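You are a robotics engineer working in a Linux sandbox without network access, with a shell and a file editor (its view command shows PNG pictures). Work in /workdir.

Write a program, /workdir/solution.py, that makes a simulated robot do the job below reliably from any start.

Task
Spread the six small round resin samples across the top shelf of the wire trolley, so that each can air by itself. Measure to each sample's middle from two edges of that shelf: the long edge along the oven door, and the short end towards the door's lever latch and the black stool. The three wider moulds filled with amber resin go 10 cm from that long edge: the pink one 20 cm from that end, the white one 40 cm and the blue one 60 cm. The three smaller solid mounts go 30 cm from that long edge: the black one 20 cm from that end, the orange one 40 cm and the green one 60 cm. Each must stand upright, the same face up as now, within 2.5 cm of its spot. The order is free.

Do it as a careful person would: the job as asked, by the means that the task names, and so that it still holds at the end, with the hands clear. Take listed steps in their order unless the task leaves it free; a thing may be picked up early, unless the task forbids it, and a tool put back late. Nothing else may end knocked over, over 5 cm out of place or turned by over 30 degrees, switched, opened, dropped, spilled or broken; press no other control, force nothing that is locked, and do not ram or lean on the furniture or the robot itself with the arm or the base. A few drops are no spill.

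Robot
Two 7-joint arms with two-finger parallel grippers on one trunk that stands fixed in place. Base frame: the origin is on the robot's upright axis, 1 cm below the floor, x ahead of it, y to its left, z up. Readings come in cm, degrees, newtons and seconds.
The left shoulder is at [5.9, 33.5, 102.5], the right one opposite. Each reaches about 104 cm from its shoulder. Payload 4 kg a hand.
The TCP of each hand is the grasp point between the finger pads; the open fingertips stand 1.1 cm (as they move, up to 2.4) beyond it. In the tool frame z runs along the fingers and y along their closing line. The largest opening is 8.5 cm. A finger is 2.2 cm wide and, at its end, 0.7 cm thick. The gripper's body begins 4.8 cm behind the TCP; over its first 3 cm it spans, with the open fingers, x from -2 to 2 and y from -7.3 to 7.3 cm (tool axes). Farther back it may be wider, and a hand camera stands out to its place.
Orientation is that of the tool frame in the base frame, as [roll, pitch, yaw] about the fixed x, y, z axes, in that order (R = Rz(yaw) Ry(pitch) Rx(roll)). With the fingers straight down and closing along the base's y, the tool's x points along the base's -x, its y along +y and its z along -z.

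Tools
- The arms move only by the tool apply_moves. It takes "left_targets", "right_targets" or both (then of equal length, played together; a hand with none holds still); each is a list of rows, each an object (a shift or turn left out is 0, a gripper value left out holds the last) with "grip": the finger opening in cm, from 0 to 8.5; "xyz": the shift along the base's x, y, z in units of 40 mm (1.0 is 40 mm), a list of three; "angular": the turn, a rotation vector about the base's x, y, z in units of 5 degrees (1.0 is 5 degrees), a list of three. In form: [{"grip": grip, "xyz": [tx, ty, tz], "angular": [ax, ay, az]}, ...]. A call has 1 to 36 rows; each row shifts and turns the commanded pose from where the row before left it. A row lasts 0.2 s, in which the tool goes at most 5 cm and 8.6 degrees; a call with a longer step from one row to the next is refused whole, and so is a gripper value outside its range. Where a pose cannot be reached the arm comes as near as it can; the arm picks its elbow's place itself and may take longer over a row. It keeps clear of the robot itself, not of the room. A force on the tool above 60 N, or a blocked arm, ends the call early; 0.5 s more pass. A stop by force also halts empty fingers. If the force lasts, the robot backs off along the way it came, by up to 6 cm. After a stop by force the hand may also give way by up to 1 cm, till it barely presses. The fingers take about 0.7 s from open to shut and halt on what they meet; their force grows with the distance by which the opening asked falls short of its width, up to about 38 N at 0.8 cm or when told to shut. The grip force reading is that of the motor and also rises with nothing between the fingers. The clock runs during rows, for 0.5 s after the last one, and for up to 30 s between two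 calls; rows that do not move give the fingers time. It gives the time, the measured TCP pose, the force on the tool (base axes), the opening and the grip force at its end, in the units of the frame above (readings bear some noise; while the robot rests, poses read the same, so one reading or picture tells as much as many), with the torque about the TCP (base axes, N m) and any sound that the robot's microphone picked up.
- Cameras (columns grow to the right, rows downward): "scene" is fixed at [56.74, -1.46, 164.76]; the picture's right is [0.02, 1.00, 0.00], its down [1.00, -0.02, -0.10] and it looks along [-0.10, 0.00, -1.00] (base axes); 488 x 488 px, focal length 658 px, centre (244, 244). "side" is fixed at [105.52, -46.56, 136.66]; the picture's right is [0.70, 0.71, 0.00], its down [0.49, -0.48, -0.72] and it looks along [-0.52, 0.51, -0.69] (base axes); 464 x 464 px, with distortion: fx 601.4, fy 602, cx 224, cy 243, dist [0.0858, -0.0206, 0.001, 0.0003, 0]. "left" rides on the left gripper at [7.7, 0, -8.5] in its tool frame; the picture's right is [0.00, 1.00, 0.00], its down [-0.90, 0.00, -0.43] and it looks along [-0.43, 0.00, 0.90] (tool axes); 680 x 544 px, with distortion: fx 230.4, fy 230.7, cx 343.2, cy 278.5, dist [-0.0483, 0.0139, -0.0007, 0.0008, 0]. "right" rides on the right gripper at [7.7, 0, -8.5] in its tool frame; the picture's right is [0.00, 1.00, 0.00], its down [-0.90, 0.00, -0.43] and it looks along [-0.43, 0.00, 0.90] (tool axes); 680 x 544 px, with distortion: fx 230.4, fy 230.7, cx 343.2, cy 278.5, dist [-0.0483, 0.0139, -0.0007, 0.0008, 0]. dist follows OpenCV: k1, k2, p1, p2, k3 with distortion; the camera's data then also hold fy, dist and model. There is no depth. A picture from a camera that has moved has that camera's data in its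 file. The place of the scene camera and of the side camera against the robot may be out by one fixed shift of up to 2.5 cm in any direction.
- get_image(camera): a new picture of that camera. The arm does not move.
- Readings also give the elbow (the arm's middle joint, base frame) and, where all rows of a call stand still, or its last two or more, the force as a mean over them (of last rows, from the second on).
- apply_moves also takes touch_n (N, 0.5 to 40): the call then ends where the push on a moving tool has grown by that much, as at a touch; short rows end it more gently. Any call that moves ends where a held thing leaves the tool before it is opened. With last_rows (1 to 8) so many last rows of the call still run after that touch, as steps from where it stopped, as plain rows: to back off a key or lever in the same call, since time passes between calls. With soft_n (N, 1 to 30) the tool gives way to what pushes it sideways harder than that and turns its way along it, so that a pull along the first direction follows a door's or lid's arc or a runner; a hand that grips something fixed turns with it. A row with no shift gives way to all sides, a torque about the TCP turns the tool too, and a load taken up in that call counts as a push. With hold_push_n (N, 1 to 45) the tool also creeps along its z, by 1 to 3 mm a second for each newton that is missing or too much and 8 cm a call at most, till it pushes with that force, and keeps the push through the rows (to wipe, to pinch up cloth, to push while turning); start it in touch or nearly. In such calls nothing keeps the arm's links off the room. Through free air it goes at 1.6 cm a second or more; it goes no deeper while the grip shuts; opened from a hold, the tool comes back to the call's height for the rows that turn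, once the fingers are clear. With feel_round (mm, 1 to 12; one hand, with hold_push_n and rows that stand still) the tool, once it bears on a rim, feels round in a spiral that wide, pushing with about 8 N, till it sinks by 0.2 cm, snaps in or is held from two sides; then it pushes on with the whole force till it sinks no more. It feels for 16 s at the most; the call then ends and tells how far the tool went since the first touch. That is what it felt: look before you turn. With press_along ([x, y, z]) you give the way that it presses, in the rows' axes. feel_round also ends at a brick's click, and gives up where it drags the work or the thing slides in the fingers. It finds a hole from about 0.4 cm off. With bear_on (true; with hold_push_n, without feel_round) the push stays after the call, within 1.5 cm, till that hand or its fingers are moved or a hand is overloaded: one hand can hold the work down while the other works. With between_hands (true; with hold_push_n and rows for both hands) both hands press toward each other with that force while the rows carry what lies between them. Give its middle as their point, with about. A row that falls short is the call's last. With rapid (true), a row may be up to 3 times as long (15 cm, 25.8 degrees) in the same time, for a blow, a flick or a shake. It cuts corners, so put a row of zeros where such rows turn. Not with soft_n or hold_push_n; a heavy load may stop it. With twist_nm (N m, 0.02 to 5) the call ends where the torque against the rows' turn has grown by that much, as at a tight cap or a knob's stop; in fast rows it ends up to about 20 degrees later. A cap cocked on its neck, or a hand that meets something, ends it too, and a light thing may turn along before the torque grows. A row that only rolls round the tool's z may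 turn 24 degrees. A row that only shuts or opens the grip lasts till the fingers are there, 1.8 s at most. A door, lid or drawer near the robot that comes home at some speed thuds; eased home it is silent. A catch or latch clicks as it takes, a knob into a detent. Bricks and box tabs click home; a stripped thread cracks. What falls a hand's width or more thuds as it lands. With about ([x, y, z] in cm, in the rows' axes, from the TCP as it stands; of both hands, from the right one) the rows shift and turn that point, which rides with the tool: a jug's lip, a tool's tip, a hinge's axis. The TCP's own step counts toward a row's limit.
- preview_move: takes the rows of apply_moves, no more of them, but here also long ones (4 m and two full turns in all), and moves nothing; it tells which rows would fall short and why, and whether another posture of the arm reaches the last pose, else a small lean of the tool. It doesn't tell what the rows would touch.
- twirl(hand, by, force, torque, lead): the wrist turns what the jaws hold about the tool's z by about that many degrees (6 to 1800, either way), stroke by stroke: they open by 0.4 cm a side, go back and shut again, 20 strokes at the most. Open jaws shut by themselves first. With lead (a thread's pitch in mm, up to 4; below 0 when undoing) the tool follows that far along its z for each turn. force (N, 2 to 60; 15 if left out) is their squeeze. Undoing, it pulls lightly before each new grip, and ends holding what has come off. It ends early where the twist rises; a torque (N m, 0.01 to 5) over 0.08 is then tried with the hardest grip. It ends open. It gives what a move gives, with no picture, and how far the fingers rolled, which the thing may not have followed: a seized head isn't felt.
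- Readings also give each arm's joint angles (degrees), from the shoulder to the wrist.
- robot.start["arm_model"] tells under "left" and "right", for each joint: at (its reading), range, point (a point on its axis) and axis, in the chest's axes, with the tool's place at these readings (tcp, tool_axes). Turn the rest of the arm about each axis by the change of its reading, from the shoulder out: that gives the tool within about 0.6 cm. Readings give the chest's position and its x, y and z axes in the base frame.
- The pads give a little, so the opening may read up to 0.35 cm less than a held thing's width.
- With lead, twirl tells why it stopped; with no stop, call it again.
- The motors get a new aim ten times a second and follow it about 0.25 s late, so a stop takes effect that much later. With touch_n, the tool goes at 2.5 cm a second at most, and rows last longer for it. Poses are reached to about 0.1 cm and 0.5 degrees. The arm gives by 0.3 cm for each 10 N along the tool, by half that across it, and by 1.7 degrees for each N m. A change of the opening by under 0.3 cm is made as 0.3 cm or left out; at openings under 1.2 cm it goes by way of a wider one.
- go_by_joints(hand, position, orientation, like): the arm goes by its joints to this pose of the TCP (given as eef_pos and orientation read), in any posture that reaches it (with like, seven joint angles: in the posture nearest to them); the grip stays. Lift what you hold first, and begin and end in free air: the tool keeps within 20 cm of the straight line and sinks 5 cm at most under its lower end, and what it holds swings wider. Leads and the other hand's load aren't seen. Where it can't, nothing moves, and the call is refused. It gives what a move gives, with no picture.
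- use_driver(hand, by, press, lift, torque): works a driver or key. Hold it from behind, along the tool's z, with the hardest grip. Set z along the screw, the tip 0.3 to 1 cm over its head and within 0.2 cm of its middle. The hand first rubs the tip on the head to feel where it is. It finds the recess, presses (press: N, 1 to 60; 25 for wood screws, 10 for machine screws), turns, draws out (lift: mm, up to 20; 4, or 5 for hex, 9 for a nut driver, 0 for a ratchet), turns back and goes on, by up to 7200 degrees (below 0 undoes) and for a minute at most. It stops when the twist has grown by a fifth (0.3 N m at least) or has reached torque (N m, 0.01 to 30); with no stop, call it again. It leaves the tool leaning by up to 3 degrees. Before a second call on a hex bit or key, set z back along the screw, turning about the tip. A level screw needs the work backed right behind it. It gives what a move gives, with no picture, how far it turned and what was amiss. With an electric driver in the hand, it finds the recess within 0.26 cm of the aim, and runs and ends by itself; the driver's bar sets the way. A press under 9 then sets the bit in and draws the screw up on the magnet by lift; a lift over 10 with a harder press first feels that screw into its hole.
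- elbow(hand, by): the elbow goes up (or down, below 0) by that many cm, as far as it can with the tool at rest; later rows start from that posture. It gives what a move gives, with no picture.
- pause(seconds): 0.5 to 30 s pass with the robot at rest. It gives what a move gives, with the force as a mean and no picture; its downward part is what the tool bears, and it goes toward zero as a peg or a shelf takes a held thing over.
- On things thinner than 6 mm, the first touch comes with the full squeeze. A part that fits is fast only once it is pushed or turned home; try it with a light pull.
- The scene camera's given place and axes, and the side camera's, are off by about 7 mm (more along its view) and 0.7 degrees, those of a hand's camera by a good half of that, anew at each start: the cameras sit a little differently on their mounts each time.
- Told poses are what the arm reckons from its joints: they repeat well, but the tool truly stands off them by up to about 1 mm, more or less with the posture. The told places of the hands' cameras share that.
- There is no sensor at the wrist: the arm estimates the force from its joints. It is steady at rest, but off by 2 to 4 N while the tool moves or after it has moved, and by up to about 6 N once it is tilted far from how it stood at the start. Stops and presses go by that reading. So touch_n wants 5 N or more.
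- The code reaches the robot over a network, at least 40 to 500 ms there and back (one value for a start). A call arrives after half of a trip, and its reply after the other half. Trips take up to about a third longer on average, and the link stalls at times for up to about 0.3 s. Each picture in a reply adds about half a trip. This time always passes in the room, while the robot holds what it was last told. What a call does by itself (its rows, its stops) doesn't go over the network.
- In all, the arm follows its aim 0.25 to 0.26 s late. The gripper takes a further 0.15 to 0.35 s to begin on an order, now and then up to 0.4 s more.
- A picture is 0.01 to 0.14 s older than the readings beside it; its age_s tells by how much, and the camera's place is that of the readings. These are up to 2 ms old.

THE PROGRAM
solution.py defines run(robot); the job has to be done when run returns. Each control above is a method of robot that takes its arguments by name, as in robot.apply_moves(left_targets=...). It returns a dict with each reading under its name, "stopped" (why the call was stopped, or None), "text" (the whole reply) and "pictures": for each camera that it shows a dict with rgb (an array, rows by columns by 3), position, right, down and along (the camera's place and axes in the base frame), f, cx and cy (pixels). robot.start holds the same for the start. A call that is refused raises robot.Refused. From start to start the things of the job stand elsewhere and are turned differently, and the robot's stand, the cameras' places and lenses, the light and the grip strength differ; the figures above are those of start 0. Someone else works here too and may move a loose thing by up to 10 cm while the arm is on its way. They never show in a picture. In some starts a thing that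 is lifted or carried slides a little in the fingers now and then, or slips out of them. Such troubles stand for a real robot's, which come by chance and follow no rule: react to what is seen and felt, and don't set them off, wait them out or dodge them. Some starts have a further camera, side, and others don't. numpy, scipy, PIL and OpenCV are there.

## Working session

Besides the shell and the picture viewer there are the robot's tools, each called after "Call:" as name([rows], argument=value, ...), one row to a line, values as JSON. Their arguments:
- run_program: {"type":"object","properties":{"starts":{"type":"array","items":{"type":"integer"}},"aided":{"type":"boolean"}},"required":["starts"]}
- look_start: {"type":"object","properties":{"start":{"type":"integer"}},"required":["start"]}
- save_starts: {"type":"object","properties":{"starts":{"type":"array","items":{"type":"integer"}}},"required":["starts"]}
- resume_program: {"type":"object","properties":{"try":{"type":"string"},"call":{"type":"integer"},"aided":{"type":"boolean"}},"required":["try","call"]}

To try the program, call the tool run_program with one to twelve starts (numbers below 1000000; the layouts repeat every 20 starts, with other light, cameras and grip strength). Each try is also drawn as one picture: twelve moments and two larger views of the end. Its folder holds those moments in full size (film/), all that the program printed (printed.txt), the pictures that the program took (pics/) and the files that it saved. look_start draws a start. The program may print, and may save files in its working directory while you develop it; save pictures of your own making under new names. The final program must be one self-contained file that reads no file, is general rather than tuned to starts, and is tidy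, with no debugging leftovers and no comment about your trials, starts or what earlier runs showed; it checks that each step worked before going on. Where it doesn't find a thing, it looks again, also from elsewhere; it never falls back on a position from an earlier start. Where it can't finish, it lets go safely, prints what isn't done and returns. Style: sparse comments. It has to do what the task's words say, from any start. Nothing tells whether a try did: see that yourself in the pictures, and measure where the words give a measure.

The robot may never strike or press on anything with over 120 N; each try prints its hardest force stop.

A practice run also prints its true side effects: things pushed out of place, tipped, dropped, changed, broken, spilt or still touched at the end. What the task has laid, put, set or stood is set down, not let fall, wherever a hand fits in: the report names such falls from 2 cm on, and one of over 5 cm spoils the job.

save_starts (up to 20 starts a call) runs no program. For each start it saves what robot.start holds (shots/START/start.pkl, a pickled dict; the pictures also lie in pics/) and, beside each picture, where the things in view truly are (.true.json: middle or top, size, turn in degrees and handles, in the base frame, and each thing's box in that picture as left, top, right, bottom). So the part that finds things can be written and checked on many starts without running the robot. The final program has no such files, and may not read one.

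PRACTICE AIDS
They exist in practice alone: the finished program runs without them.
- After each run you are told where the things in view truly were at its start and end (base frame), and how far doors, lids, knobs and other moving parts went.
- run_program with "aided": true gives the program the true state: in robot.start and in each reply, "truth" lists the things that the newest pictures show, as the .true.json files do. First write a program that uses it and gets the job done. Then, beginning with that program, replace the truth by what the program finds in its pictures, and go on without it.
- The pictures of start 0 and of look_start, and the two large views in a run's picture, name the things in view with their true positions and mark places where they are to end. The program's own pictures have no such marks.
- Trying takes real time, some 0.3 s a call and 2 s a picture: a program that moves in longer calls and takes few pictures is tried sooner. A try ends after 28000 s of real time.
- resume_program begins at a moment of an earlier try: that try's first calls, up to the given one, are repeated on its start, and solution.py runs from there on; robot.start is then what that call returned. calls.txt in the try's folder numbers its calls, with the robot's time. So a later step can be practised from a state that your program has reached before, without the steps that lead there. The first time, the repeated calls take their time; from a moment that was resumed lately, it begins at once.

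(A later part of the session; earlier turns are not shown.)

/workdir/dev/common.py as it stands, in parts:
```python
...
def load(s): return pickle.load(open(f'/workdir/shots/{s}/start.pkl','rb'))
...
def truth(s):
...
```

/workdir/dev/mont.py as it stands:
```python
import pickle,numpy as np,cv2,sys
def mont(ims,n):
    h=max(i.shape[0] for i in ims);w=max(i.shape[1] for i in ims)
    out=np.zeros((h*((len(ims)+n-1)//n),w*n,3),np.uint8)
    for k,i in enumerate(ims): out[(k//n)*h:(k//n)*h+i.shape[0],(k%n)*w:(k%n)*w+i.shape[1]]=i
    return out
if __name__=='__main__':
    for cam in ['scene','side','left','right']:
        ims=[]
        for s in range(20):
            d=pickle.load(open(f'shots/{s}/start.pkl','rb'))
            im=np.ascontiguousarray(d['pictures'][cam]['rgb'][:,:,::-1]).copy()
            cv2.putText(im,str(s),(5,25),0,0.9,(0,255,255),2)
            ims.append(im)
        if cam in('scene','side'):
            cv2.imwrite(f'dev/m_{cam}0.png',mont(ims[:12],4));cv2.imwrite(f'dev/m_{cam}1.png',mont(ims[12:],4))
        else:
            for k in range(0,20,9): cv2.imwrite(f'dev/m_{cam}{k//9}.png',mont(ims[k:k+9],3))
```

View /workdir/dev/t.png

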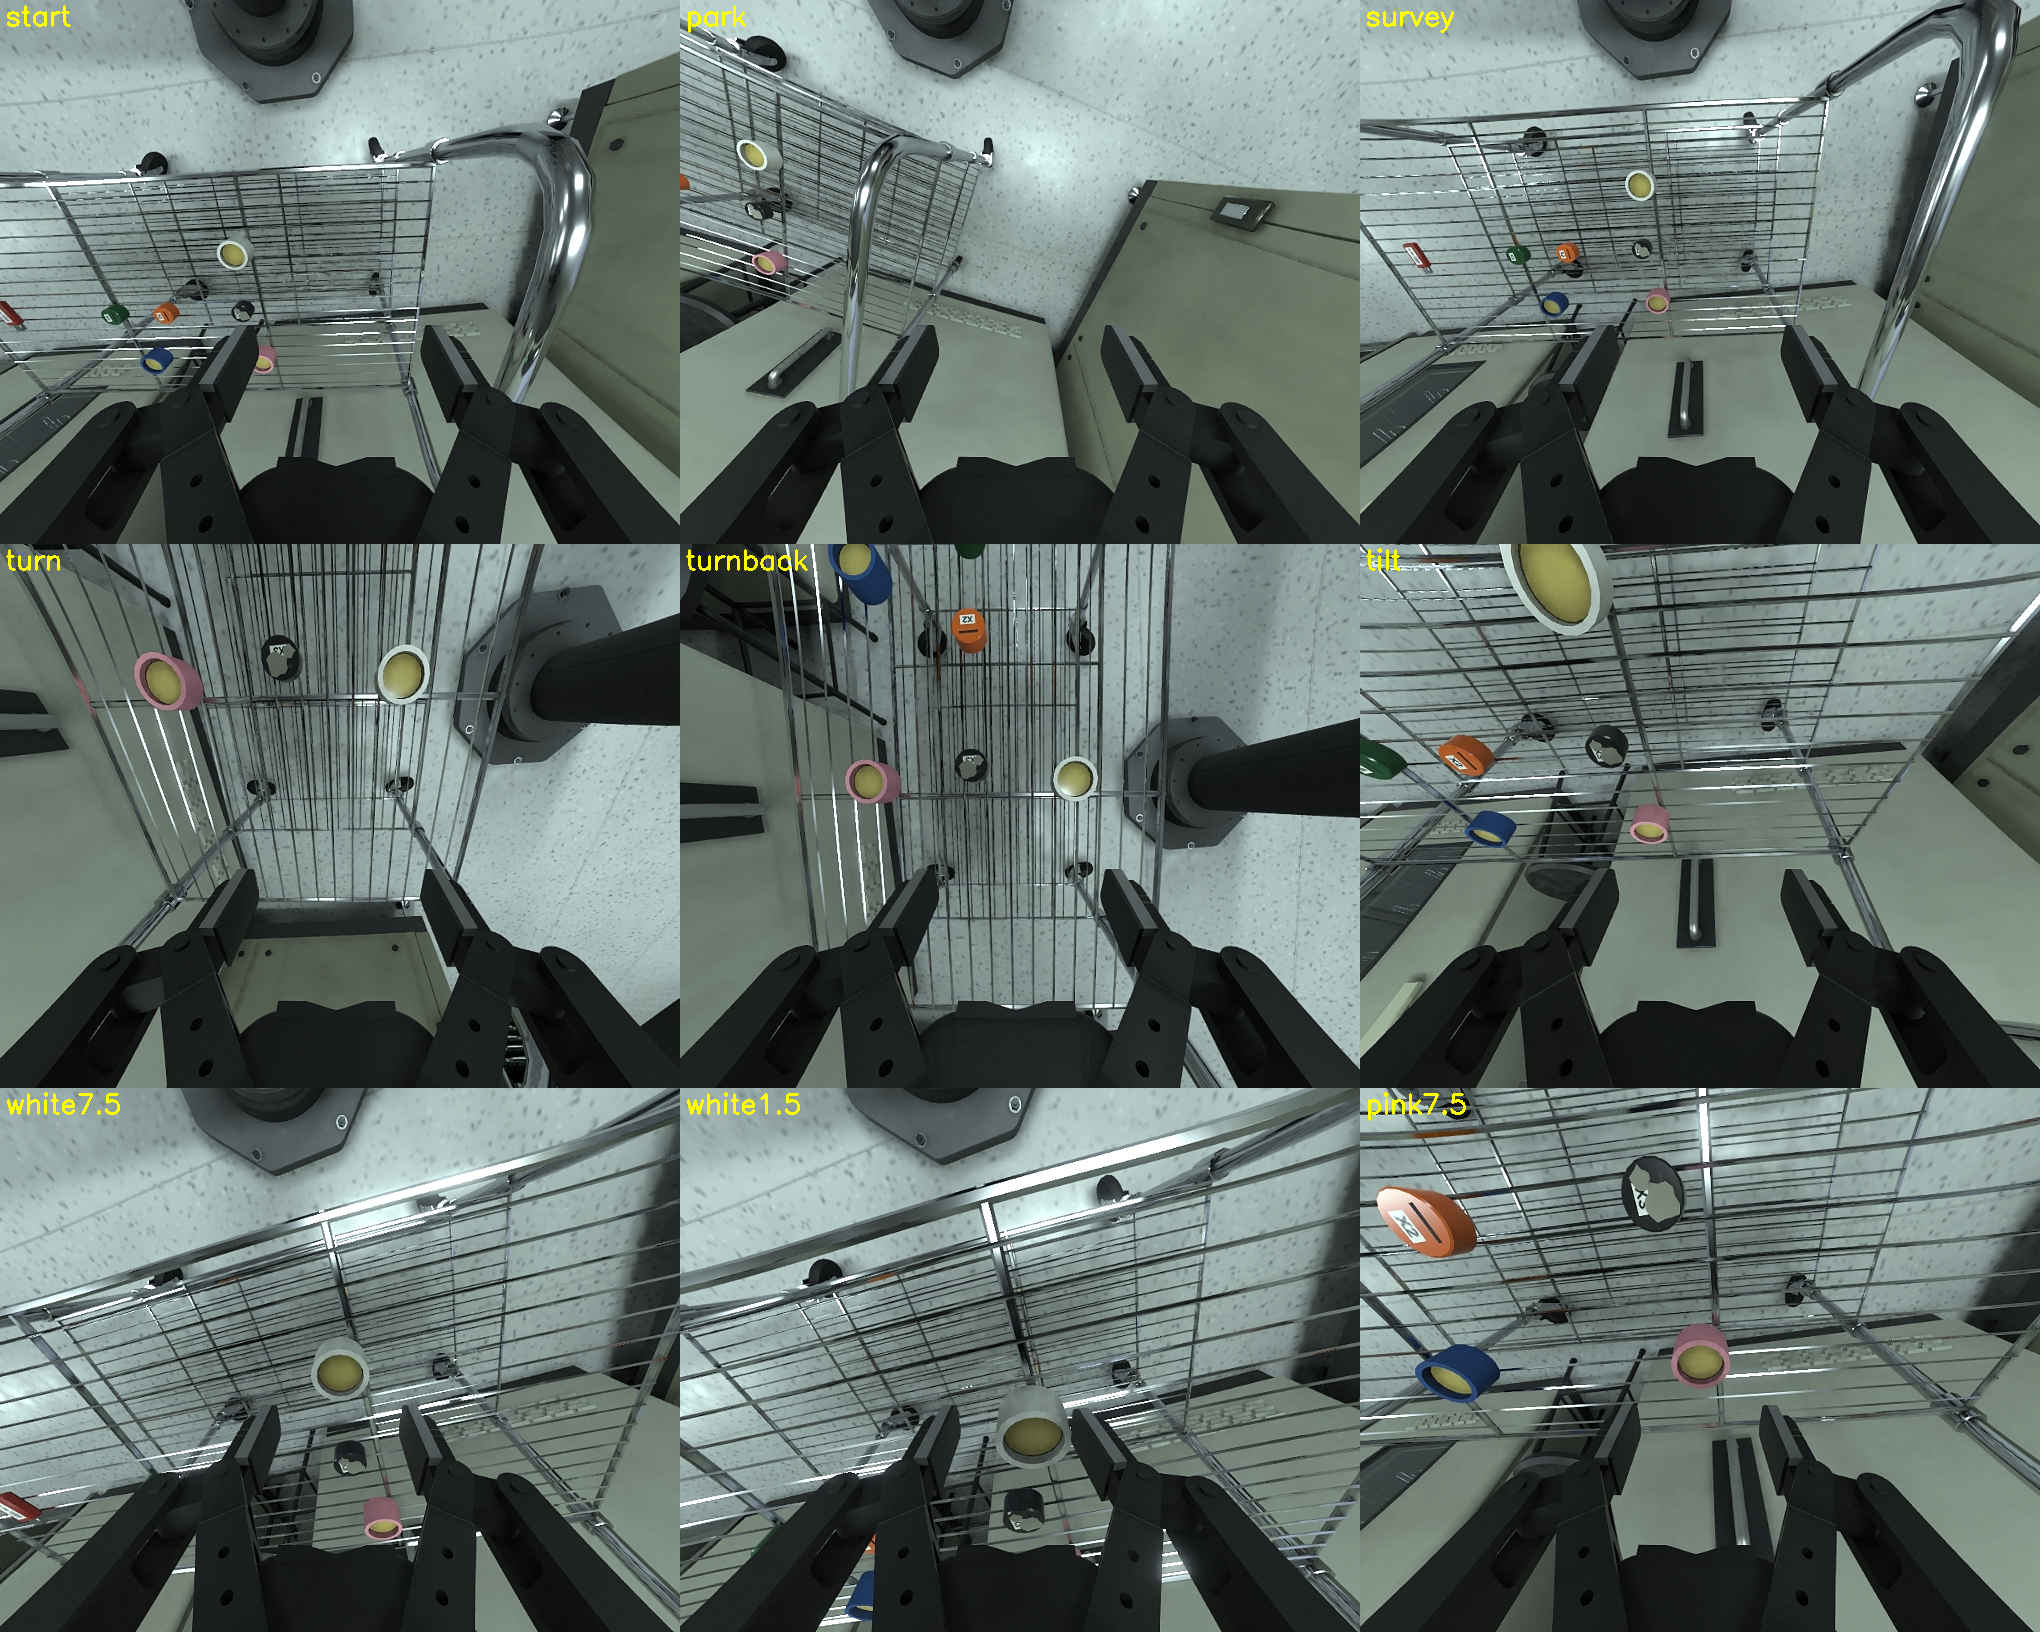

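```bash
cd /workdir/dev; cat > vis.py <<'E'
import cv2
import numpy as np
from scipy import ndimage
from scipy.spatial.transform import Rotation

UP = np.array([0.0, 0.0, 1.0])
HANDS = ("left", "right")

# Shelf frame: u runs across the shelf to the oven door, v along it away from the latch end.
HALF_U, HALF_V, CROSS_V, PITCH = 19.8, 38.4, 12.8, 2.42
WIRES = (np.arange(16) - 7.5) * PITCH


def rods():
    """The shelf's rods: (axis across the rod, place on that axis, height, radius, weight)."""
    return ([(0, u, -0.15, 0.14, 1.0) for u in WIRES]
            + [(0, s * HALF_U, -0.3, 0.33, 3.0) for s in (-1, 1)]
            + [(1, s * v, -0.5, 0.25, 3.0) for s in (-1, 1) for v in (HALF_V, CROSS_V)])
RODS=rods()

def turn(axis, degrees):
    return Rotation.from_euler(axis, degrees, degrees=True).as_matrix()


class Shelf:
    def __init__(self, centre, yaw):
        self.centre, self.yaw, self.axes = np.array(centre, float), yaw, turn("z", yaw)

    def to_base(self, u, v, h=0.0):
        return self.centre + np.stack(np.broadcast_arrays(u, v, h), -1) @ self.axes.T

    def from_base(self, point):
        return (point - self.centre) @ self.axes


class View:
    def __init__(self, picture, hand, reading, mounting):
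        self.hand, self.rgb, self.mounting = hand, np.ascontiguousarray(picture["rgb"]), mounting
        self.told_place = np.array(picture["position"], float)
        self.told_axes = np.array([picture[k] for k in ("right", "down", "along")], float).T
        self.focal = np.array([picture["f"], picture.get("fy", picture["f"])])
        self.middle = np.array([picture["cx"], picture["cy"]])
        self.dist = picture.get("dist", np.zeros(5))
        self.grey = np.log(self.rgb.mean(2, dtype=np.float32) + 20)
        self.free = self._free_of_gripper(reading)

    @property
    def place(self):
        return self.told_place + self.told_axes @ self.mounting[:3]

    @property
    def axes(self):
        return self.told_axes @ Rotation.from_rotvec(self.mounting[3:], degrees=True).as_matrix()

    def project(self, points):
        d = (points - self.place) @ self.axes
        depth = np.maximum(d[..., 2], 0.3 * np.hypot(d[..., 0], d[..., 1]) + 1e-6)
        x, y = d[..., 0] / depth, d[..., 1] / depth
        k1, k2, p1, p2, k3 = self.dist
        r = x * x + y * y
        gain = 1 + r * (k1 + r * (k2 + r * k3))
        bent = [x * gain + 2 * p1 * x * y + p2 * (r + 2 * x * x),
                y * gain + 2 * p2 * x * y + p1 * (r + 2 * y * y)]
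        return np.stack(bent, -1) * self.focal + self.middle

    def read(self, layer, points):
        pixels = self.project(points).astype(np.float32)
        flat = pixels.reshape(len(pixels), -1, 2)
        values = cv2.remap(layer, flat, None, cv2.INTER_LINEAR)
        return values.reshape(pixels.shape[:-1] + layer.shape[2:])

    def _free_of_gripper(self, reading):
        tcp = np.array(reading[self.hand + "_eef_pos"])
        tool = turn("xyz", reading[self.hand + "_orientation"])
        half = reading[self.hand + "_finger_gap"] / 2
        tip = fingertip(2 * half)
        free = np.ones(self.rgb.shape[:2], np.float32)
        parts = [[(1.3, half - 0.15, tip + 0.3), (1.3, half + 1.2, tip + 0.3), (1.5, half - 0.15, -2.5), (1.5, half + 2.2, -2.5)],
                 [(2.2, half - 0.1, tip - 3.8), (2.2, half + 3.4, tip - 3.8), (2.2, 0.3, -8), (2.2, 7.0, -8)],
                 [(3.2, 0, -6), (3.2, 3.2, -6), (4, 0, -9), (4, 4, -9)]]
        for side in (-1, 1):
            for part in parts:
                corners = np.array([(s * x, side * y, z) for x, y, z in part for s in (-1, 1)])
                outline = self.project(tcp + corners @ tool.T).round().astype(np.int32)
                cv2.fillConvexPoly(free, cv2.convexHull(outline), 0)
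        return free


def fingertip(gap):
    """How far the fingertips stand beyond the TCP at this opening."""
    return float(np.interp(gap, [0, 2, 3.1, 4.1, 5.5, 7, 8.5], [2.4, 2.4, 2.35, 2.25, 2.0, 1.65, 1.1]))


def ridges(grey, axis, half_width):
    slope = np.abs(ndimage.gaussian_filter1d(grey, 0.7, axis=axis, order=1))
    shift = np.zeros(grey.ndim)
    shift[axis] = half_width
    both = np.sqrt(ndimage.shift(slope, shift, order=1) * ndimage.shift(slope, -shift, order=1))
    return both


def wire_direction(views, height):
    x, y = np.meshgrid(np.arange(20, 100, 0.15), np.arange(-60, 70, 0.15), indexing="ij")
    points = np.stack([x, y, np.full_like(x, height)], -1)
    angles = np.arange(-35, 35, 0.25)
    votes = np.zeros(len(angles))
    for view in views:
        flat = view.read(view.grey, points)
        valid = cv2.erode(view.read(view.free, points), np.ones((25, 25))) > 0.99
        flat = cv2.GaussianBlur(flat, (0, 0), 1.0)
        gx, gy = cv2.Scharr(flat, -1, 0, 1), cv2.Scharr(flat, -1, 1, 0)
        a, b = (cv2.GaussianBlur(t, (0, 0), 6)[valid] for t in (gx * gx - gy * gy, 2 * gx * gy))
        votes += np.histogram(np.degrees(np.arctan2(b, a)) / 2, np.append(angles, 35) - 0.125,
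                              weights=np.hypot(a, b) ** 0.5)[0]
    return angles[ndimage.gaussian_filter1d(votes, 4).argmax()]


def search_shelf(views, debug=None):
    step = 0.15
    heights = np.arange(54.5, 63, 0.5)
    frame = Shelf((60, 5, 0), wire_direction(views, heights.mean()))
    us, vs = np.arange(-52, 52, step), np.arange(-75, 75, step)
    u, v = np.meshgrid(us, vs, indexing="ij")
    mid_u, mid_v = np.flatnonzero(np.abs(us) < 28), np.flatnonzero(np.abs(vs) < 33)
    scores = np.zeros((len(views), len(heights), len(mid_u), len(mid_v)), np.float32)
    for k, height in enumerate(heights):
        points = frame.to_base(u, v, height)
        for score, view in zip(scores, views):
            flat = view.read(np.dstack([view.grey, view.free]), points)
            valid = cv2.erode(flat[..., 1], np.ones((15, 15))) > 0.99
            lines = {}
            for axis, place, _, radius, weight in RODS:
                if (axis, radius) not in lines:
                    smooth = ndimage.uniform_filter1d(flat[..., 0], 13, axis=1 - axis)
                    ridge = np.tanh(ridges(smooth, axis, np.hypot(radius, 0.16) / step) / 0.07)
                    ridge = (ridge - ndimage.uniform_filter1d(ridge, 17, axis=axis)) * valid
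                    length = 2 * (HALF_V, HALF_U)[axis]
                    ridge = ndimage.gaussian_filter1d(ridge, 1.0, axis=axis)
                    lines[axis, radius] = ndimage.uniform_filter1d(ridge, int(length / step), axis=1 - axis, mode="constant")
                shift = np.eye(2, dtype=int)[axis] * int(round(place / step))
                score[k] += weight * lines[axis, radius][mid_u[0] + shift[0]:mid_u[-1] + 1 + shift[0], mid_v[0] + shift[1]:mid_v[-1] + 1 + shift[1]]
    total = ndimage.maximum_filter(scores, (1, 3, 7, 7)).sum(0)
    total = ndimage.gaussian_filter(total, (0.7, 1.5, 1.5))
    k, i, j = np.unravel_index(total.argmax(), total.shape)
    if debug is not None:
        t=total.copy(); t[:,max(i-9,0):i+10,max(j-12,0):j+13]=-9
        debug.update(best=total.max(),second=t.max())
    return Shelf(frame.to_base(us[mid_u[i]], vs[mid_v[j]], heights[k]), frame.yaw)
E
cat > t1.py <<'E'
from common import *
from vis import *
import time,sys
for s in range(int(sys.argv[1]),int(sys.argv[2])):
    d=load(s);sh,pos=truth(s)
    vs=[View(d['pictures'][h],h,d,np.zeros(6)) for h in HANDS]
    t=time.time();dbg={};S=search_shelf(vs,dbg)
    print(s,(S.centre-sh[:3]).round(2),round(S.yaw-np.degrees(sh[3]),2),'%.2f %.2f'%(dbg['best'],dbg['second']),round(time.time()-t,1))
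E
python3 t1.py 0 20; python3 -c "
from common import *
from vis import *
from mont import mont
L=pickle.load(open('../runs/002_start0/log.pkl','rb'))
ims=[]
for tag,h,r,st in L:
    if tag in ('survey','closed','green7','greencarry','bluedown'):
        v=View(r['pictures'][h],h,st,np.zeros(6))
        im=np.clip(v.rgb[:,:,::-1]*1.5,0,255).astype(np.uint8);im[v.free==0,2]=120;ims.append(im)
cv2.imwrite('t.png',mont(ims,3))
"
```

```text
0 [ 0.1  -0.44  0.  ] 0.23 10.93 9.43 5.4
1 [ 0.07 -0.15 -0.2 ] 0.22 8.79 8.28 5.2
2 [ 0.01 -0.2  -0.5 ] 0.43 6.85 6.66 5.1
3 [-0.12 -0.28 -0.7 ] 0.01 9.03 7.96 5.3
4 [-0.36  0.07 -0.5 ] -0.01 9.22 8.06 5.2
5 [ 0.04 -0.27 -0.6 ] 1.03 7.75 6.58 5.2
6 [ 0.46 -0.21 -0.5 ] -0.14 11.88 10.08 5.1
7 [ 0.15 -0.04  0.1 ] 0.17 9.58 8.91 5.0
8 [-0.23  0.09 -0.3 ] 0.5 8.47 7.13 4.5
9 [-0.22  0.3  -0.3 ] 0.29 6.72 5.59 4.6
10 [-0.33 -0.21 -0.3 ] 0.93 8.87 7.71 4.5
11 [ 0.3   0.12 -0.5 ] -0.17 9.95 9.19 4.4
12 [-0.08 -0.05 -0.6 ] -0.08 8.04 7.15 4.4
13 [-0.11 -0.31 -0.2 ] 0.44 11.11 9.55 4.5
14 [ 0.16  0.05 -0.3 ] 0.08 10.70 9.87 4.4
15 [-0.17 -0.06 -0.5 ] -0.26 7.97 7.25 4.6
16 [-0.13 -0.26 -0.1 ] 0.14 11.55 9.76 5.2
17 [-0.09  0.2  -0.5 ] 0.26 9.22 8.01 5.2
18 [-0.33  0.23 -0.9 ] 0.59 8.91 7.88 5.3
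19 [ 0.01 -0.06 -0.4 ] -0.12 10.71 9.30 5.1
```

View /workdir/dev/t.png

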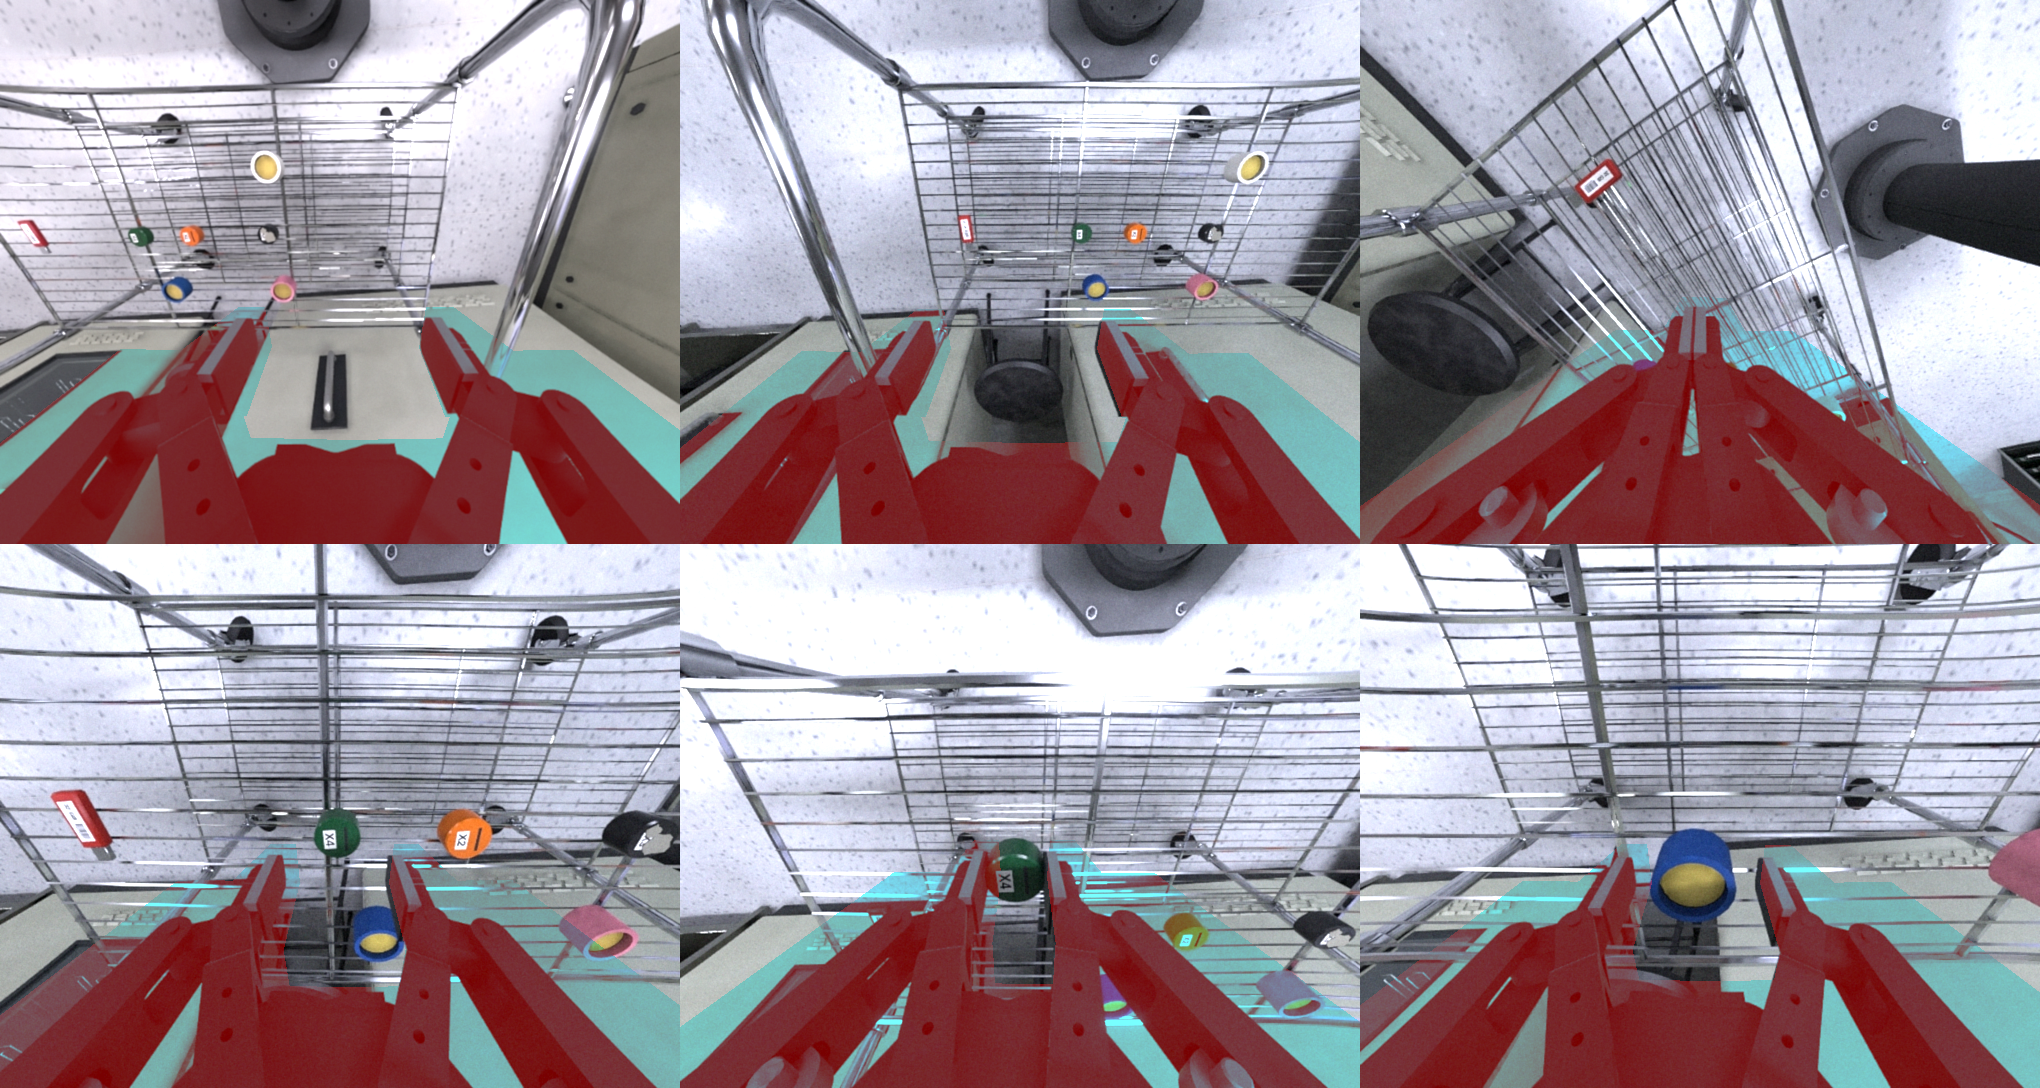

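```bash
cd /workdir/dev; cat >> vis.py <<'E'


def rod_pieces():
    rows = []
    for n,(axis, place, height, radius, weight) in enumerate(RODS):
        for along in np.linspace(-1, 1, (16, 9)[axis]) * ((HALF_V, HALF_U)[axis] - 3.5):
            rows.append([(place, along)[axis], (along, place)[axis], height, axis, radius, weight,n])
    return np.array(rows)


OFFSETS = np.arange(-1.8, 1.81, 0.04)


def rod_evidence(view, shelf):
    """For each visible piece of rod: how rod-like the picture is at each sideways offset."""
    pieces = rod_pieces()
    middles = shelf.to_base(*pieces[:, :3].T)
    along = shelf.axes.T[1 - pieces[:, 3].astype(int)]
    across = np.cross(along, middles - view.place)
    distance = np.linalg.norm(across, axis=1)
    across /= distance[:, None]
    points = (middles[:, None, None] + OFFSETS[:, None, None] * across[:, None, None]
              + np.linspace(-2, 2, 9)[:, None] * along[:, None, None])
    seen = view.read(view.free, points[:, 20:-20:10, ::4]).min((1, 2)) > 0.99
    grey = view.read(view.grey, points)
    slope = np.abs(ndimage.gaussian_filter1d(grey, 0.8, axis=1, order=1)).mean(2)
    pixel = distance / view.focal[0]
    half = np.hypot(pieces[:, 4], 0.8 * pixel)
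    response = np.array([np.sqrt(np.interp(OFFSETS - h, OFFSETS, s) * np.interp(OFFSETS + h, OFFSETS, s))
                         for h, s in zip(half, slope)])
    level = grey.mean(2)
    for r, g, h, p in zip(response, level, half, pixel):
        sides = [np.interp(OFFSETS + s * (h + 1.2*p), OFFSETS, g) - g for s in (-1, 1)]
        r *= p / 0.04
        r += 0.5*np.sqrt(np.maximum(sides[0] * sides[1], 0))
    response /= response.mean(1, keepdims=True) + 0.03
    return pieces[seen], middles[seen], along[seen], across[seen], response[seen]


def fit_shelf(views, shelf, mountings=None, widths=(0.6, 0.4, 0.25, 0.15, 0.1, 0.1), debug=None):
    free = list(mountings or {})
    for width in widths:
        rows, data, weights = [], [], []
        dbg=[]
        for view in views:
            pieces, middles, along, across, response = rod_evidence(view, shelf)
            jac = np.zeros((len(pieces), 4 + 6 * len(free)))
            jac[:, :3] = across
            jac[:, 3] = np.radians(np.cross(middles - shelf.centre, across)[:, 2])
            if view.hand in free:
                k = 4 + 6 * free.index(view.hand)
                jac[:, k:k + 3] = -across @ view.axes
                jac[:, k + 3:k + 6] = -np.radians(np.cross(middles - view.place, across) @ view.axes)
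            rows.append(jac), data.append(response), weights.append(pieces[:, 5])
            dbg.append((pieces,across@shelf.axes))
        jac, response, weight = np.vstack(rows), np.vstack(data), np.concatenate(weights)
        spread = np.array([10.0] * 4 + [0.3, 0.3, 0.4, 0.35, 0.35, 0.35] * len(free))
        now = np.concatenate([np.zeros(4)] + [mountings[hand] for hand in free])
        change = np.zeros(len(now))
        for _ in range(12):
            pull = response ** 3 * np.exp(-0.5 * ((OFFSETS - (jac @ change)[:, None]) / width) ** 2)
            mass = pull.sum(1)
            offset = pull @ OFFSETS / (mass + 1e-9)
            w = weight * mass / (mass + 100 * width) / 0.3 ** 2
            change = np.linalg.solve(jac.T @ (jac * w[:, None]) + np.diag(spread ** -2),
                                     jac.T @ (w * offset) - now / spread ** 2)
        shelf = Shelf(shelf.centre + change[:3], shelf.yaw + change[3])
        for k, hand in enumerate(free):
            mountings[hand] += change[4 + 6 * k:10 + 6 * k]
    if debug is not None:
        debug.update(pieces=np.vstack([d[0] for d in dbg]),across=np.vstack([d[1] for d in dbg]),res=offset-jac@change,w=w,response=response,jac=jac)
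    return shelf

def agreement(views,shelf):
    ev=[rod_evidence(v,shelf) for v in views]
    p=np.vstack([e[0] for e in ev]);r=np.vstack([e[-1] for e in ev])[:,np.abs(OFFSETS)<0.07].mean(1)
    return [r[m].mean().round(2) if m.any() else 0 for m in (p[:,6]<16,p[:,6]==0,p[:,6]==15,p[:,6]==16,p[:,6]==17,p[:,6]>17)]
E
cat > t2.py <<'E'
from common import *
from vis import *
import time,sys
np.set_printoptions(suppress=True,linewidth=200)
D=[]
for s in (0,2,14,11,16,7):
    sh,pos=truth(s)
    L,T=pickle.load(open(f'../runs/003_start{s}/log.pkl','rb'))
    for tags in (['start'],['start','survey'],['start','survey','turn'],['start','survey','turn','turnback','tilt'],None):
        if s==7 and tags is None: continue
        M={h:np.zeros(6) for h in HANDS}
        vs=[View(p,h,st,M[h]) for tag,h,p,st in L if tags is None or tag in tags]
        t=time.time();dbg={}
        S=fit_shelf(vs,Shelf(sh[:3]+[.3,.3,-.4],np.degrees(sh[3])+.4),M,debug=dbg)
        print(s,len(vs),(S.centre-sh[:3]).round(2),round(S.yaw-np.degrees(sh[3]),2),M['left'].round(2),M['right'].round(2),np.array(agreement(vs,S)),round(time.time()-t,1))
    D.append(dbg)
    pickle.dump((S,M),open(f'cal{s}.pkl','wb'))
P=np.vstack([d['pieces'] for d in D]);A=np.vstack([d['across'] for d in D]);r=np.concatenate([d['res'] for d in D]);w=np.concatenate([d['w'] for d in D])**.5
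for n,rod in enumerate(RODS):
    m=P[:,6]==n
    x=np.linalg.lstsq(A[m][:,[rod[0],2]]*w[m,None],r[m]*w[m],rcond=None)[0]
    print(np.round(rod,2),x.round(3),r[m].std().round(3))
E
python3 t2.py
```

```text
0 2 [ 0.03 -0.4   0.16] 0.13 [-0.06 -0.03  0.02  0.02  0.21  0.23] [ 0.06  0.03 -0.02 -0.21  0.05 -0.1 ] [2.19 2.1  1.27 1.83 2.02 2.77] 0.4
0 4 [-0.03 -0.27  0.17] -0.04 [0.03 0.05 0.   0.04 0.23 0.43] [ 0.19 -0.07 -0.04 -0.24  0.05  0.03] [2.18 1.67 1.61 2.04 1.97 2.76] 0.8
0 6 [ 0.05 -0.05  0.12] 0.14 [ 0.17  0.07 -0.01  0.08  0.36  0.29] [ 0.37  0.01  0.05 -0.24  0.12 -0.13] [2.27 1.7  1.69 1.95 1.93 2.64] 1.2
0 10 [ 0.07 -0.05 -0.1 ] 0.16 [0.18 0.07 0.22 0.2  0.34 0.27] [ 0.4  -0.09  0.25 -0.27  0.08 -0.13] [2.33 1.79 1.71 1.82 1.98 2.58] 1.9
0 26 [ 0.05 -0.07 -0.05] 0.09 [0.19 0.2  0.19 0.31 0.3  0.33] [ 0.38 -0.08  0.17 -0.28  0.06 -0.08] [2.4  1.98 1.77 1.48 1.9  2.41] 4.8
2 2 [-0.01 -0.2  -0.06] 0.0 [-0.11  0.13 -0.1  -0.47 -0.05  0.19] [ 0.11 -0.13  0.11  0.02  0.25 -0.2 ] [1.81 1.52 0.89 1.31 1.99 2.34] 0.3
2 4 [ 0.06 -0.19  0.06] 0.01 [-0.07  0.11 -0.12 -0.63 -0.09  0.21] [ 0.09 -0.14  0.1  -0.12  0.31 -0.21] [1.92 1.39 1.77 1.46 1.64 2.45] 0.7
2 6 [ 0.01 -0.03  0.05] 0.03 [ 0.09  0.08 -0.15 -0.6  -0.08  0.18] [ 0.21 -0.17  0.07 -0.09  0.33 -0.22] [2.   1.4  1.79 1.44 1.68 2.46] 1.0
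2 10 [ 0.01 -0.04  0.05] 0.02 [ 0.05  0.08 -0.17 -0.62 -0.05  0.19] [ 0.22 -0.19  0.04 -0.12  0.31 -0.2 ] [2.09 1.49 1.77 1.43 1.79 2.37] 1.6
2 26 [ 0.02 -0.02  0.05] -0.0 [ 0.04  0.13 -0.16 -0.58 -0.08  0.22] [ 0.18 -0.22  0.02 -0.17  0.4  -0.15] [1.96 1.5  1.66 1.25 1.9  2.06] 3.9
14 2 [-0.   -0.06  0.06] 0.16 [-0.25  0.19  0.09  0.01 -0.27 -0.11] [ 0.25 -0.19 -0.08  0.33  0.23 -0.12] [2.35 0.   1.75 0.   2.4  3.35] 0.3
14 4 [ 0.1  -0.23  0.04] 0.08 [-0.46  0.18  0.1  -0.2  -0.28 -0.02] [ 0.11 -0.22 -0.1   0.13  0.15 -0.11] [2.51 1.44 2.09 1.3  1.85 3.26] 0.7
14 6 [-0.06  0.03  0.05] 0.14 [-0.18  0.06  0.   -0.17 -0.25 -0.08] [ 0.31 -0.28 -0.16  0.19  0.24 -0.15] [2.59 1.45 2.07 1.33 1.74 3.14] 1.0
14 10 [-0.03  0.03 -0.11] 0.12 [-0.24  0.02  0.13 -0.18 -0.21 -0.05] [ 0.32 -0.33 -0.04  0.18  0.22 -0.12] [2.57 1.52 1.87 1.37 1.86 2.89] 1.7
14 26 [-0.02  0.04 -0.09] 0.08 [-0.27  0.08  0.12 -0.14 -0.22 -0.02] [ 0.32 -0.28 -0.09  0.23  0.25 -0.09] [2.55 1.79 1.84 1.18 1.91 2.56] 4.4
11 2 [ 0.07  0.16 -0.18] 0.1 [ 0.04  0.16  0.01 -0.22  0.1   0.23] [-0.04 -0.16 -0.01  0.03 -0.04 -0.38] [2.14 1.72 1.03 1.06 2.49 2.63] 0.4
11 4 [-0.04  0.13 -0.16] 0.13 [ 0.06  0.11 -0.12 -0.13  0.09  0.19] [-0.13 -0.28 -0.02 -0.07 -0.   -0.41] [2.1  1.53 1.88 1.33 2.22 2.68] 0.7
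11 6 [-0.02  0.05 -0.14] 0.01 [ 0.1   0.14 -0.12 -0.16 -0.01  0.26] [-0.21 -0.33 -0.08 -0.1  -0.04 -0.28] [2.21 1.63 2.07 1.39 2.17 2.54] 1.2
11 10 [0.02 0.02 0.  ] -0.06 [ 0.03  0.12 -0.29 -0.29  0.03  0.27] [-0.22 -0.24 -0.21 -0.07 -0.06 -0.21] [2.21 1.71 1.83 1.46 2.38 2.36] 1.9
11 26 [0.02 0.01 0.03] -0.12 [ 0.01  0.23 -0.32 -0.15  0.01  0.34] [-0.23 -0.17 -0.26  0.01 -0.05 -0.17] [2.2  1.89 1.82 1.29 2.23 2.26] 4.8
16 2 [ 0.01 -0.31  0.06] -0.27 [ 0.06 -0.02 -0.33  0.04  0.03 -0.08] [-0.06  0.02  0.33 -0.27 -0.09  0.18] [2.43 1.99 1.91 1.59 2.16 2.86] 0.3
16 4 [ 0.01 -0.17  0.08] -0.11 [ 0.19 -0.1  -0.39  0.03  0.1  -0.2 ] [ 0.05  0.05  0.37 -0.33  0.01  0.06] [2.45 1.57 2.23 1.78 2.03 2.89] 0.8
16 6 [-0.01 -0.04  0.08] -0.04 [ 0.31 -0.16 -0.42  0.03  0.13 -0.28] [ 0.12  0.08  0.36 -0.28  0.08  0.01] [2.49 1.6  2.   1.72 2.03 2.86] 1.1
16 10 [-0.01 -0.03 -0.04] -0.03 [ 0.3  -0.17 -0.31  0.07  0.16 -0.28] [ 0.14  0.05  0.45 -0.26  0.07  0.  ] [2.52 1.64 1.77 1.66 2.21 2.76] 1.8
16 26 [-0.03 -0.02  0.01] 0.01 [ 0.36 -0.09 -0.37  0.18  0.09 -0.32] [ 0.1   0.13  0.38 -0.18  0.13 -0.03] [2.54 2.22 1.82 1.27 2.19 2.47] 4.4
7 2 [ 0.1  -0.02  0.4 ] 0.18 [ 0.16  0.   -0.3  -0.23  0.06  0.11] [-0.16  0.    0.3   0.11  0.15  0.07] [2.28 2.76 1.19 0.81 1.98 3.01] 0.3
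7 4 [-0.   -0.44  0.46] -0.01 [-0.15 -0.05 -0.3  -0.33 -0.06  0.28] [-0.51 -0.08  0.18  0.19  0.14  0.15] [2.22 1.9  1.49 1.47 1.99 2.93] 0.7
7 6 [-0.03  0.02  0.46] 0.12 [ 0.26 -0.16 -0.35 -0.37  0.01  0.14] [-0.2  -0.04  0.16  0.29  0.28  0.05] [2.21 1.68 1.39 1.51 2.03 2.78] 1.1
7 10 [ 0.01  0.   -0.14] 0.09 [ 0.23 -0.3   0.2  -0.28  0.01  0.16] [-0.21 -0.33  0.68  0.23  0.26  0.09] [2.25 1.65 1.46 1.44 2.07 2.59] 1.8
[  0.   -18.15  -0.15   0.14   1.  ] [ 0.038 -0.064] 0.04
[  0.   -15.73  -0.15   0.14   1.  ] [ 0.035 -0.061] 0.045
[  0.   -13.31  -0.15   0.14   1.  ] [ 0.04  -0.076] 0.048
[  0.   -10.89  -0.15   0.14   1.  ] [ 0.022 -0.044] 0.041
[ 0.   -8.47 -0.15  0.14  1.  ] [ 0.029 -0.048] 0.033
[ 0.   -6.05 -0.15  0.14  1.  ] [ 0.019 -0.039] 0.034
[ 0.   -3.63 -0.15  0.14  1.  ] [ 0.017 -0.017] 0.035
[ 0.   -1.21 -0.15  0.14  1.  ] [ 0.004 -0.01 ] 0.032
[ 0.    1.21 -0.15  0.14  1.  ] [-0.004  0.005] 0.033
[ 0.    3.63 -0.15  0.14  1.  ] [-0.007 -0.011] 0.032
[ 0.    6.05 -0.15  0.14  1.  ] [-0.012 -0.001] 0.034
[ 0.    8.47 -0.15  0.14  1.  ] [-0.012 -0.011] 0.039
[ 0.   10.89 -0.15  0.14  1.  ] [-0.04   0.018] 0.033
[ 0.   13.31 -0.15  0.14  1.  ] [-0.035  0.01 ] 0.032
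[ 0.   15.73 -0.15  0.14  1.  ] [-0.044  0.011] 0.03
[ 0.   18.15 -0.15  0.14  1.  ] [-0.082  0.059] 0.041
[  0.   -19.8   -0.3    0.33   3.  ] [-0.075  0.042] 0.057
[ 0.   19.8  -0.3   0.33  3.  ] [ 0.096 -0.05 ] 0.04
[  1.   -38.4   -0.5    0.25   3.  ] [-0.03  -0.017] 0.034
[  1.   -12.8   -0.5    0.25   3.  ] [-0.008 -0.008] 0.039
[ 1.   38.4  -0.5   0.25  3.  ] [-0.005  0.017] 0.041
[ 1.   12.8  -0.5   0.25  3.  ] [ 0.015 -0.012] 0.04
```

```bash
cd /workdir/dev; sed -i 's/HALF_U, HALF_V, CROSS_V, PITCH = .*/HALF_U, HALF_V, CROSS_V, PITCH = 19.9, 38.4, 12.8, 2.412/' vis.py; cat > t3.py <<'E'
from common import *
import vis
from vis import *
np.set_printoptions(suppress=True,linewidth=200)
sets=[]
for s in (0,2,14,11,16,7):
    L,T=pickle.load(open(f'../runs/003_start{s}/log.pkl','rb'))
    S,M=pickle.load(open(f'cal{s}.pkl','rb'))
    vs=[(tag,View(p,h,st,M[h])) for tag,h,p,st in L]
    if s!=7: S=fit_shelf([v for t,v in vs],S,M,widths=(.15,.1))
    print(s,(S.centre-truth(s)[0][:3]).round(2))
    pickle.dump((S,M),open(f'cal{s}.pkl','wb'))
    sets.append((S,vs))
# mean edge profile across each kind of rod
import collections
acc=collections.defaultdict(list)
for S,vs in sets[:5]:
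    for t,view in vs:
        pieces=rod_pieces();mid=S.to_base(*pieces[:,:3].T);along=S.axes.T[1-pieces[:,3].astype(int)]
        ac=np.cross(along,mid-view.place);d=np.linalg.norm(ac,axis=1);ac/=d[:,None]
        pts=mid[:,None,None]+OFFSETS[:,None,None]*ac[:,None,None]+np.linspace(-2,2,9)[:,None]*along[:,None,None]
        seen=(view.read(view.free,pts).min((1,2))>.99)&(d<28)
        sl=np.abs(np.gradient(view.read(view.grey,pts),axis=1)).mean(2)
        for n,r in zip(pieces[seen,6],sl[seen]): acc[max(n,15)].append(r)
print(OFFSETS[30:61].round(2))
for n in sorted(acc): print(n,(np.mean(acc[n],0)[30:61]*1000).round().astype(int))
for S,vs in sets:
    for tags in (['start'],['start','survey','turn','turnback']):
      for k in (-1,0,1):
        print(k,np.array(agreement([v for t,v in vs if t in tags],Shelf(S.to_base(k*PITCH,0),S.yaw))),end='  ')
      print()
E
python3 t3.py
```

```text
0 [ 0.05 -0.07 -0.04]
2 [ 0.02 -0.03  0.09]
14 [-0.02  0.03 -0.08]
11 [0.01 0.02 0.05]
16 [-0.03 -0.02  0.04]
7 [ 0.01  0.   -0.14]
[-0.6  -0.56 -0.52 -0.48 -0.44 -0.4  -0.36 -0.32 -0.28 -0.24 -0.2  -0.16 -0.12 -0.08 -0.04  0.    0.04  0.08  0.12  0.16  0.2   0.24  0.28  0.32  0.36  0.4   0.44  0.48  0.52  0.56  0.6 ]
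15 [ 34  34  34  33  33  33  33  33  36  43  66  96 110 101  82  64  86 130 128  89  55  39  34  33  33  32  32  33  32  32  32]
16.0 [ 30  27  28  30  28  28  27  37  89 167 154  71  35  54 113 155 116  50  16   8   9   9  10  18  56 125 133  98 114 115  55]
17.0 [16 17 25 36 47 51 43 35 34 46 63 63 47 31 22 18 18 23 33 48 59 57 57 59 66 64 50 34 22 19 23]
18.0 [10 10 12 18 30 48 69 80 73 49 27 27 41 45 36 26 22 22 24 29 41 59 71 68 51 31 19 15 14 13 12]
19.0 [26 26 27 29 32 41 53 65 70 71 68 65 57 46 36 33 35 40 45 50 51 55 63 66 52 34 22 19 18 19 17]
20.0 [13 13 12 12 12 14 18 30 46 58 64 61 49 33 16 14 26 40 49 50 45 38 36 39 40 36 26 15  8  5  4]
21.0 [14 14 13 14 17 24 37 48 49 46 52 60 56 43 32 24 23 31 45 59 65 62 64 65 53 40 30 25 23 22 22]
-1 [2.23 0.95 1.8  0.4  0.62 2.79]  0 [2.27 2.68 1.42 2.6  2.06 2.77]  1 [2.16 2.72 0.45 0.94 0.35 2.73]  
-1 [2.43 0.85 2.72 0.41 0.59 2.62]  0 [2.49 2.49 1.96 2.9  2.07 2.6 ]  1 [2.39 2.92 0.47 1.2  0.29 2.57]  
-1 [1.95 1.09 1.51 0.84 0.47 2.33]  0 [1.98 2.3  0.88 1.57 1.91 2.32]  1 [1.9  2.72 0.71 0.77 0.33 2.11]  
-1 [2.15 0.95 2.98 0.61 0.52 2.37]  0 [2.22 1.95 1.99 2.47 1.67 2.39]  1 [2.15 2.77 0.59 0.94 0.42 2.22]  
-1 [2.55 0.   2.71 0.   0.81 3.17]  0 [2.59 0.   3.05 0.   3.   3.32]  1 [2.44 0.   0.74 0.   0.32 3.33]  
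-1 [2.75 0.98 2.75 0.44 0.82 2.96]  0 [2.79 2.13 2.38 2.43 2.2  2.98]  1 [2.68 3.   0.63 0.9  0.4  2.97]  
-1 [2.09 0.9  2.   0.41 0.36 2.58]  0 [2.14 2.35 1.03 1.33 2.35 2.53]  1 [2.07 2.82 0.42 0.98 0.22 2.45]  
-1 [2.27 0.88 3.18 0.43 0.46 2.5 ]  0 [2.35 2.22 2.13 2.25 2.29 2.47]  1 [2.27 2.44 0.38 1.02 0.26 2.38]  
-1 [2.54 1.02 2.98 0.41 0.51 2.76]  0 [2.6  2.76 2.08 2.46 2.29 2.83]  1 [2.51 2.32 0.53 1.24 0.42 2.73]  
-1 [2.69 0.99 3.44 0.43 0.53 2.76]  0 [2.75 2.25 2.13 2.81 2.26 2.77]  1 [2.67 2.88 0.51 1.09 0.41 2.7 ]  
-1 [2.05 1.21 1.58 0.34 0.42 2.91]  0 [2.06 2.04 1.22 1.21 2.08 2.96]  1 [2.   2.05 0.54 0.87 0.25 2.81]  
-1 [2.46 0.97 2.68 0.34 0.55 2.64]  0 [2.5  2.05 1.74 2.31 2.23 2.65]  1 [2.43 3.01 0.55 0.99 0.27 2.53]  
```

Call:
save_starts(starts=[20,21,22,23,24,25,26,27,28,29,30,31,32,33,34,35,36,37,38,39])

```text
shots/20: start.pkl, pics/000_scene.true.json, pics/000_right.true.json, pics/000_left.true.json, pics/000_side.true.json
shots/21: start.pkl, pics/000_scene.true.json, pics/000_right.true.json, pics/000_left.true.json, pics/000_side.true.json
shots/22: start.pkl, pics/000_scene.true.json, pics/000_right.true.json, pics/000_left.true.json, pics/000_side.true.json
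shots/23: start.pkl, pics/000_scene.true.json, pics/000_right.true.json, pics/000_left.true.json, pics/000_side.true.json
shots/24: start.pkl, pics/000_scene.true.json, pics/000_right.true.json, pics/000_left.true.json, pics/000_side.true.json
shots/25: start.pkl, pics/000_scene.true.json, pics/000_right.true.json, pics/000_left.true.json, pics/000_side.true.json
shots/26: start.pkl, pics/000_scene.true.json, pics/000_right.true.json, pics/000_left.true.json, pics/000_side.true.json
shots/27: start.pkl, pics/000_scene.true.json, pics/000_right.true.json, pics/000_left.true.json, pics/000_side.true.json
shots/28: start.pkl, pics/000_scene.true.json, pics/000_right.true.json, pics/000_left.true.json, pics/000_side.true.json
shots/29: start.pkl, pics/000_scene.true.json, pics/000_right.true.json, pics/000_left.true.json, pics/000_side.true.json
shots/30: start.pkl, pics/000_scene.true.json, pics/000_right.true.json, pics/000_left.true.json, pics/000_side.true.json
shots/31: start.pkl, pics/000_scene.true.json, pics/000_right.true.json, pics/000_left.true.json, pics/000_side.true.json
shots/32: start.pkl, pics/000_scene.true.json, pics/000_right.true.json, pics/000_left.true.json, pics/000_side.true.json
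shots/33: start.pkl, pics/000_scene.true.json, pics/000_right.true.json, pics/000_left.true.json, pics/000_side.true.json
shots/34: start.pkl, pics/000_scene.true.json, pics/000_right.true.json, pics/000_left.true.json, pics/000_side.true.json
shots/35: start.pkl, pics/000_scene.true.json, pics/000_right.true.json, pics/000_left.true.json, pics/000_side.true.json
shots/36: start.pkl, pics/000_scene.true.json, pics/000_right.true.json, pics/000_left.true.json, pics/000_side.true.json
shots/37: start.pkl, pics/000_scene.true.json, pics/000_right.true.json, pics/000_left.true.json, pics/000_side.true.json
shots/38: start.pkl, pics/000_scene.true.json, pics/000_right.true.json, pics/000_left.true.json, pics/000_side.true.json
shots/39: start.pkl, pics/000_scene.true.json, pics/000_right.true.json, pics/000_left.true.json, pics/000_side.true.json
```

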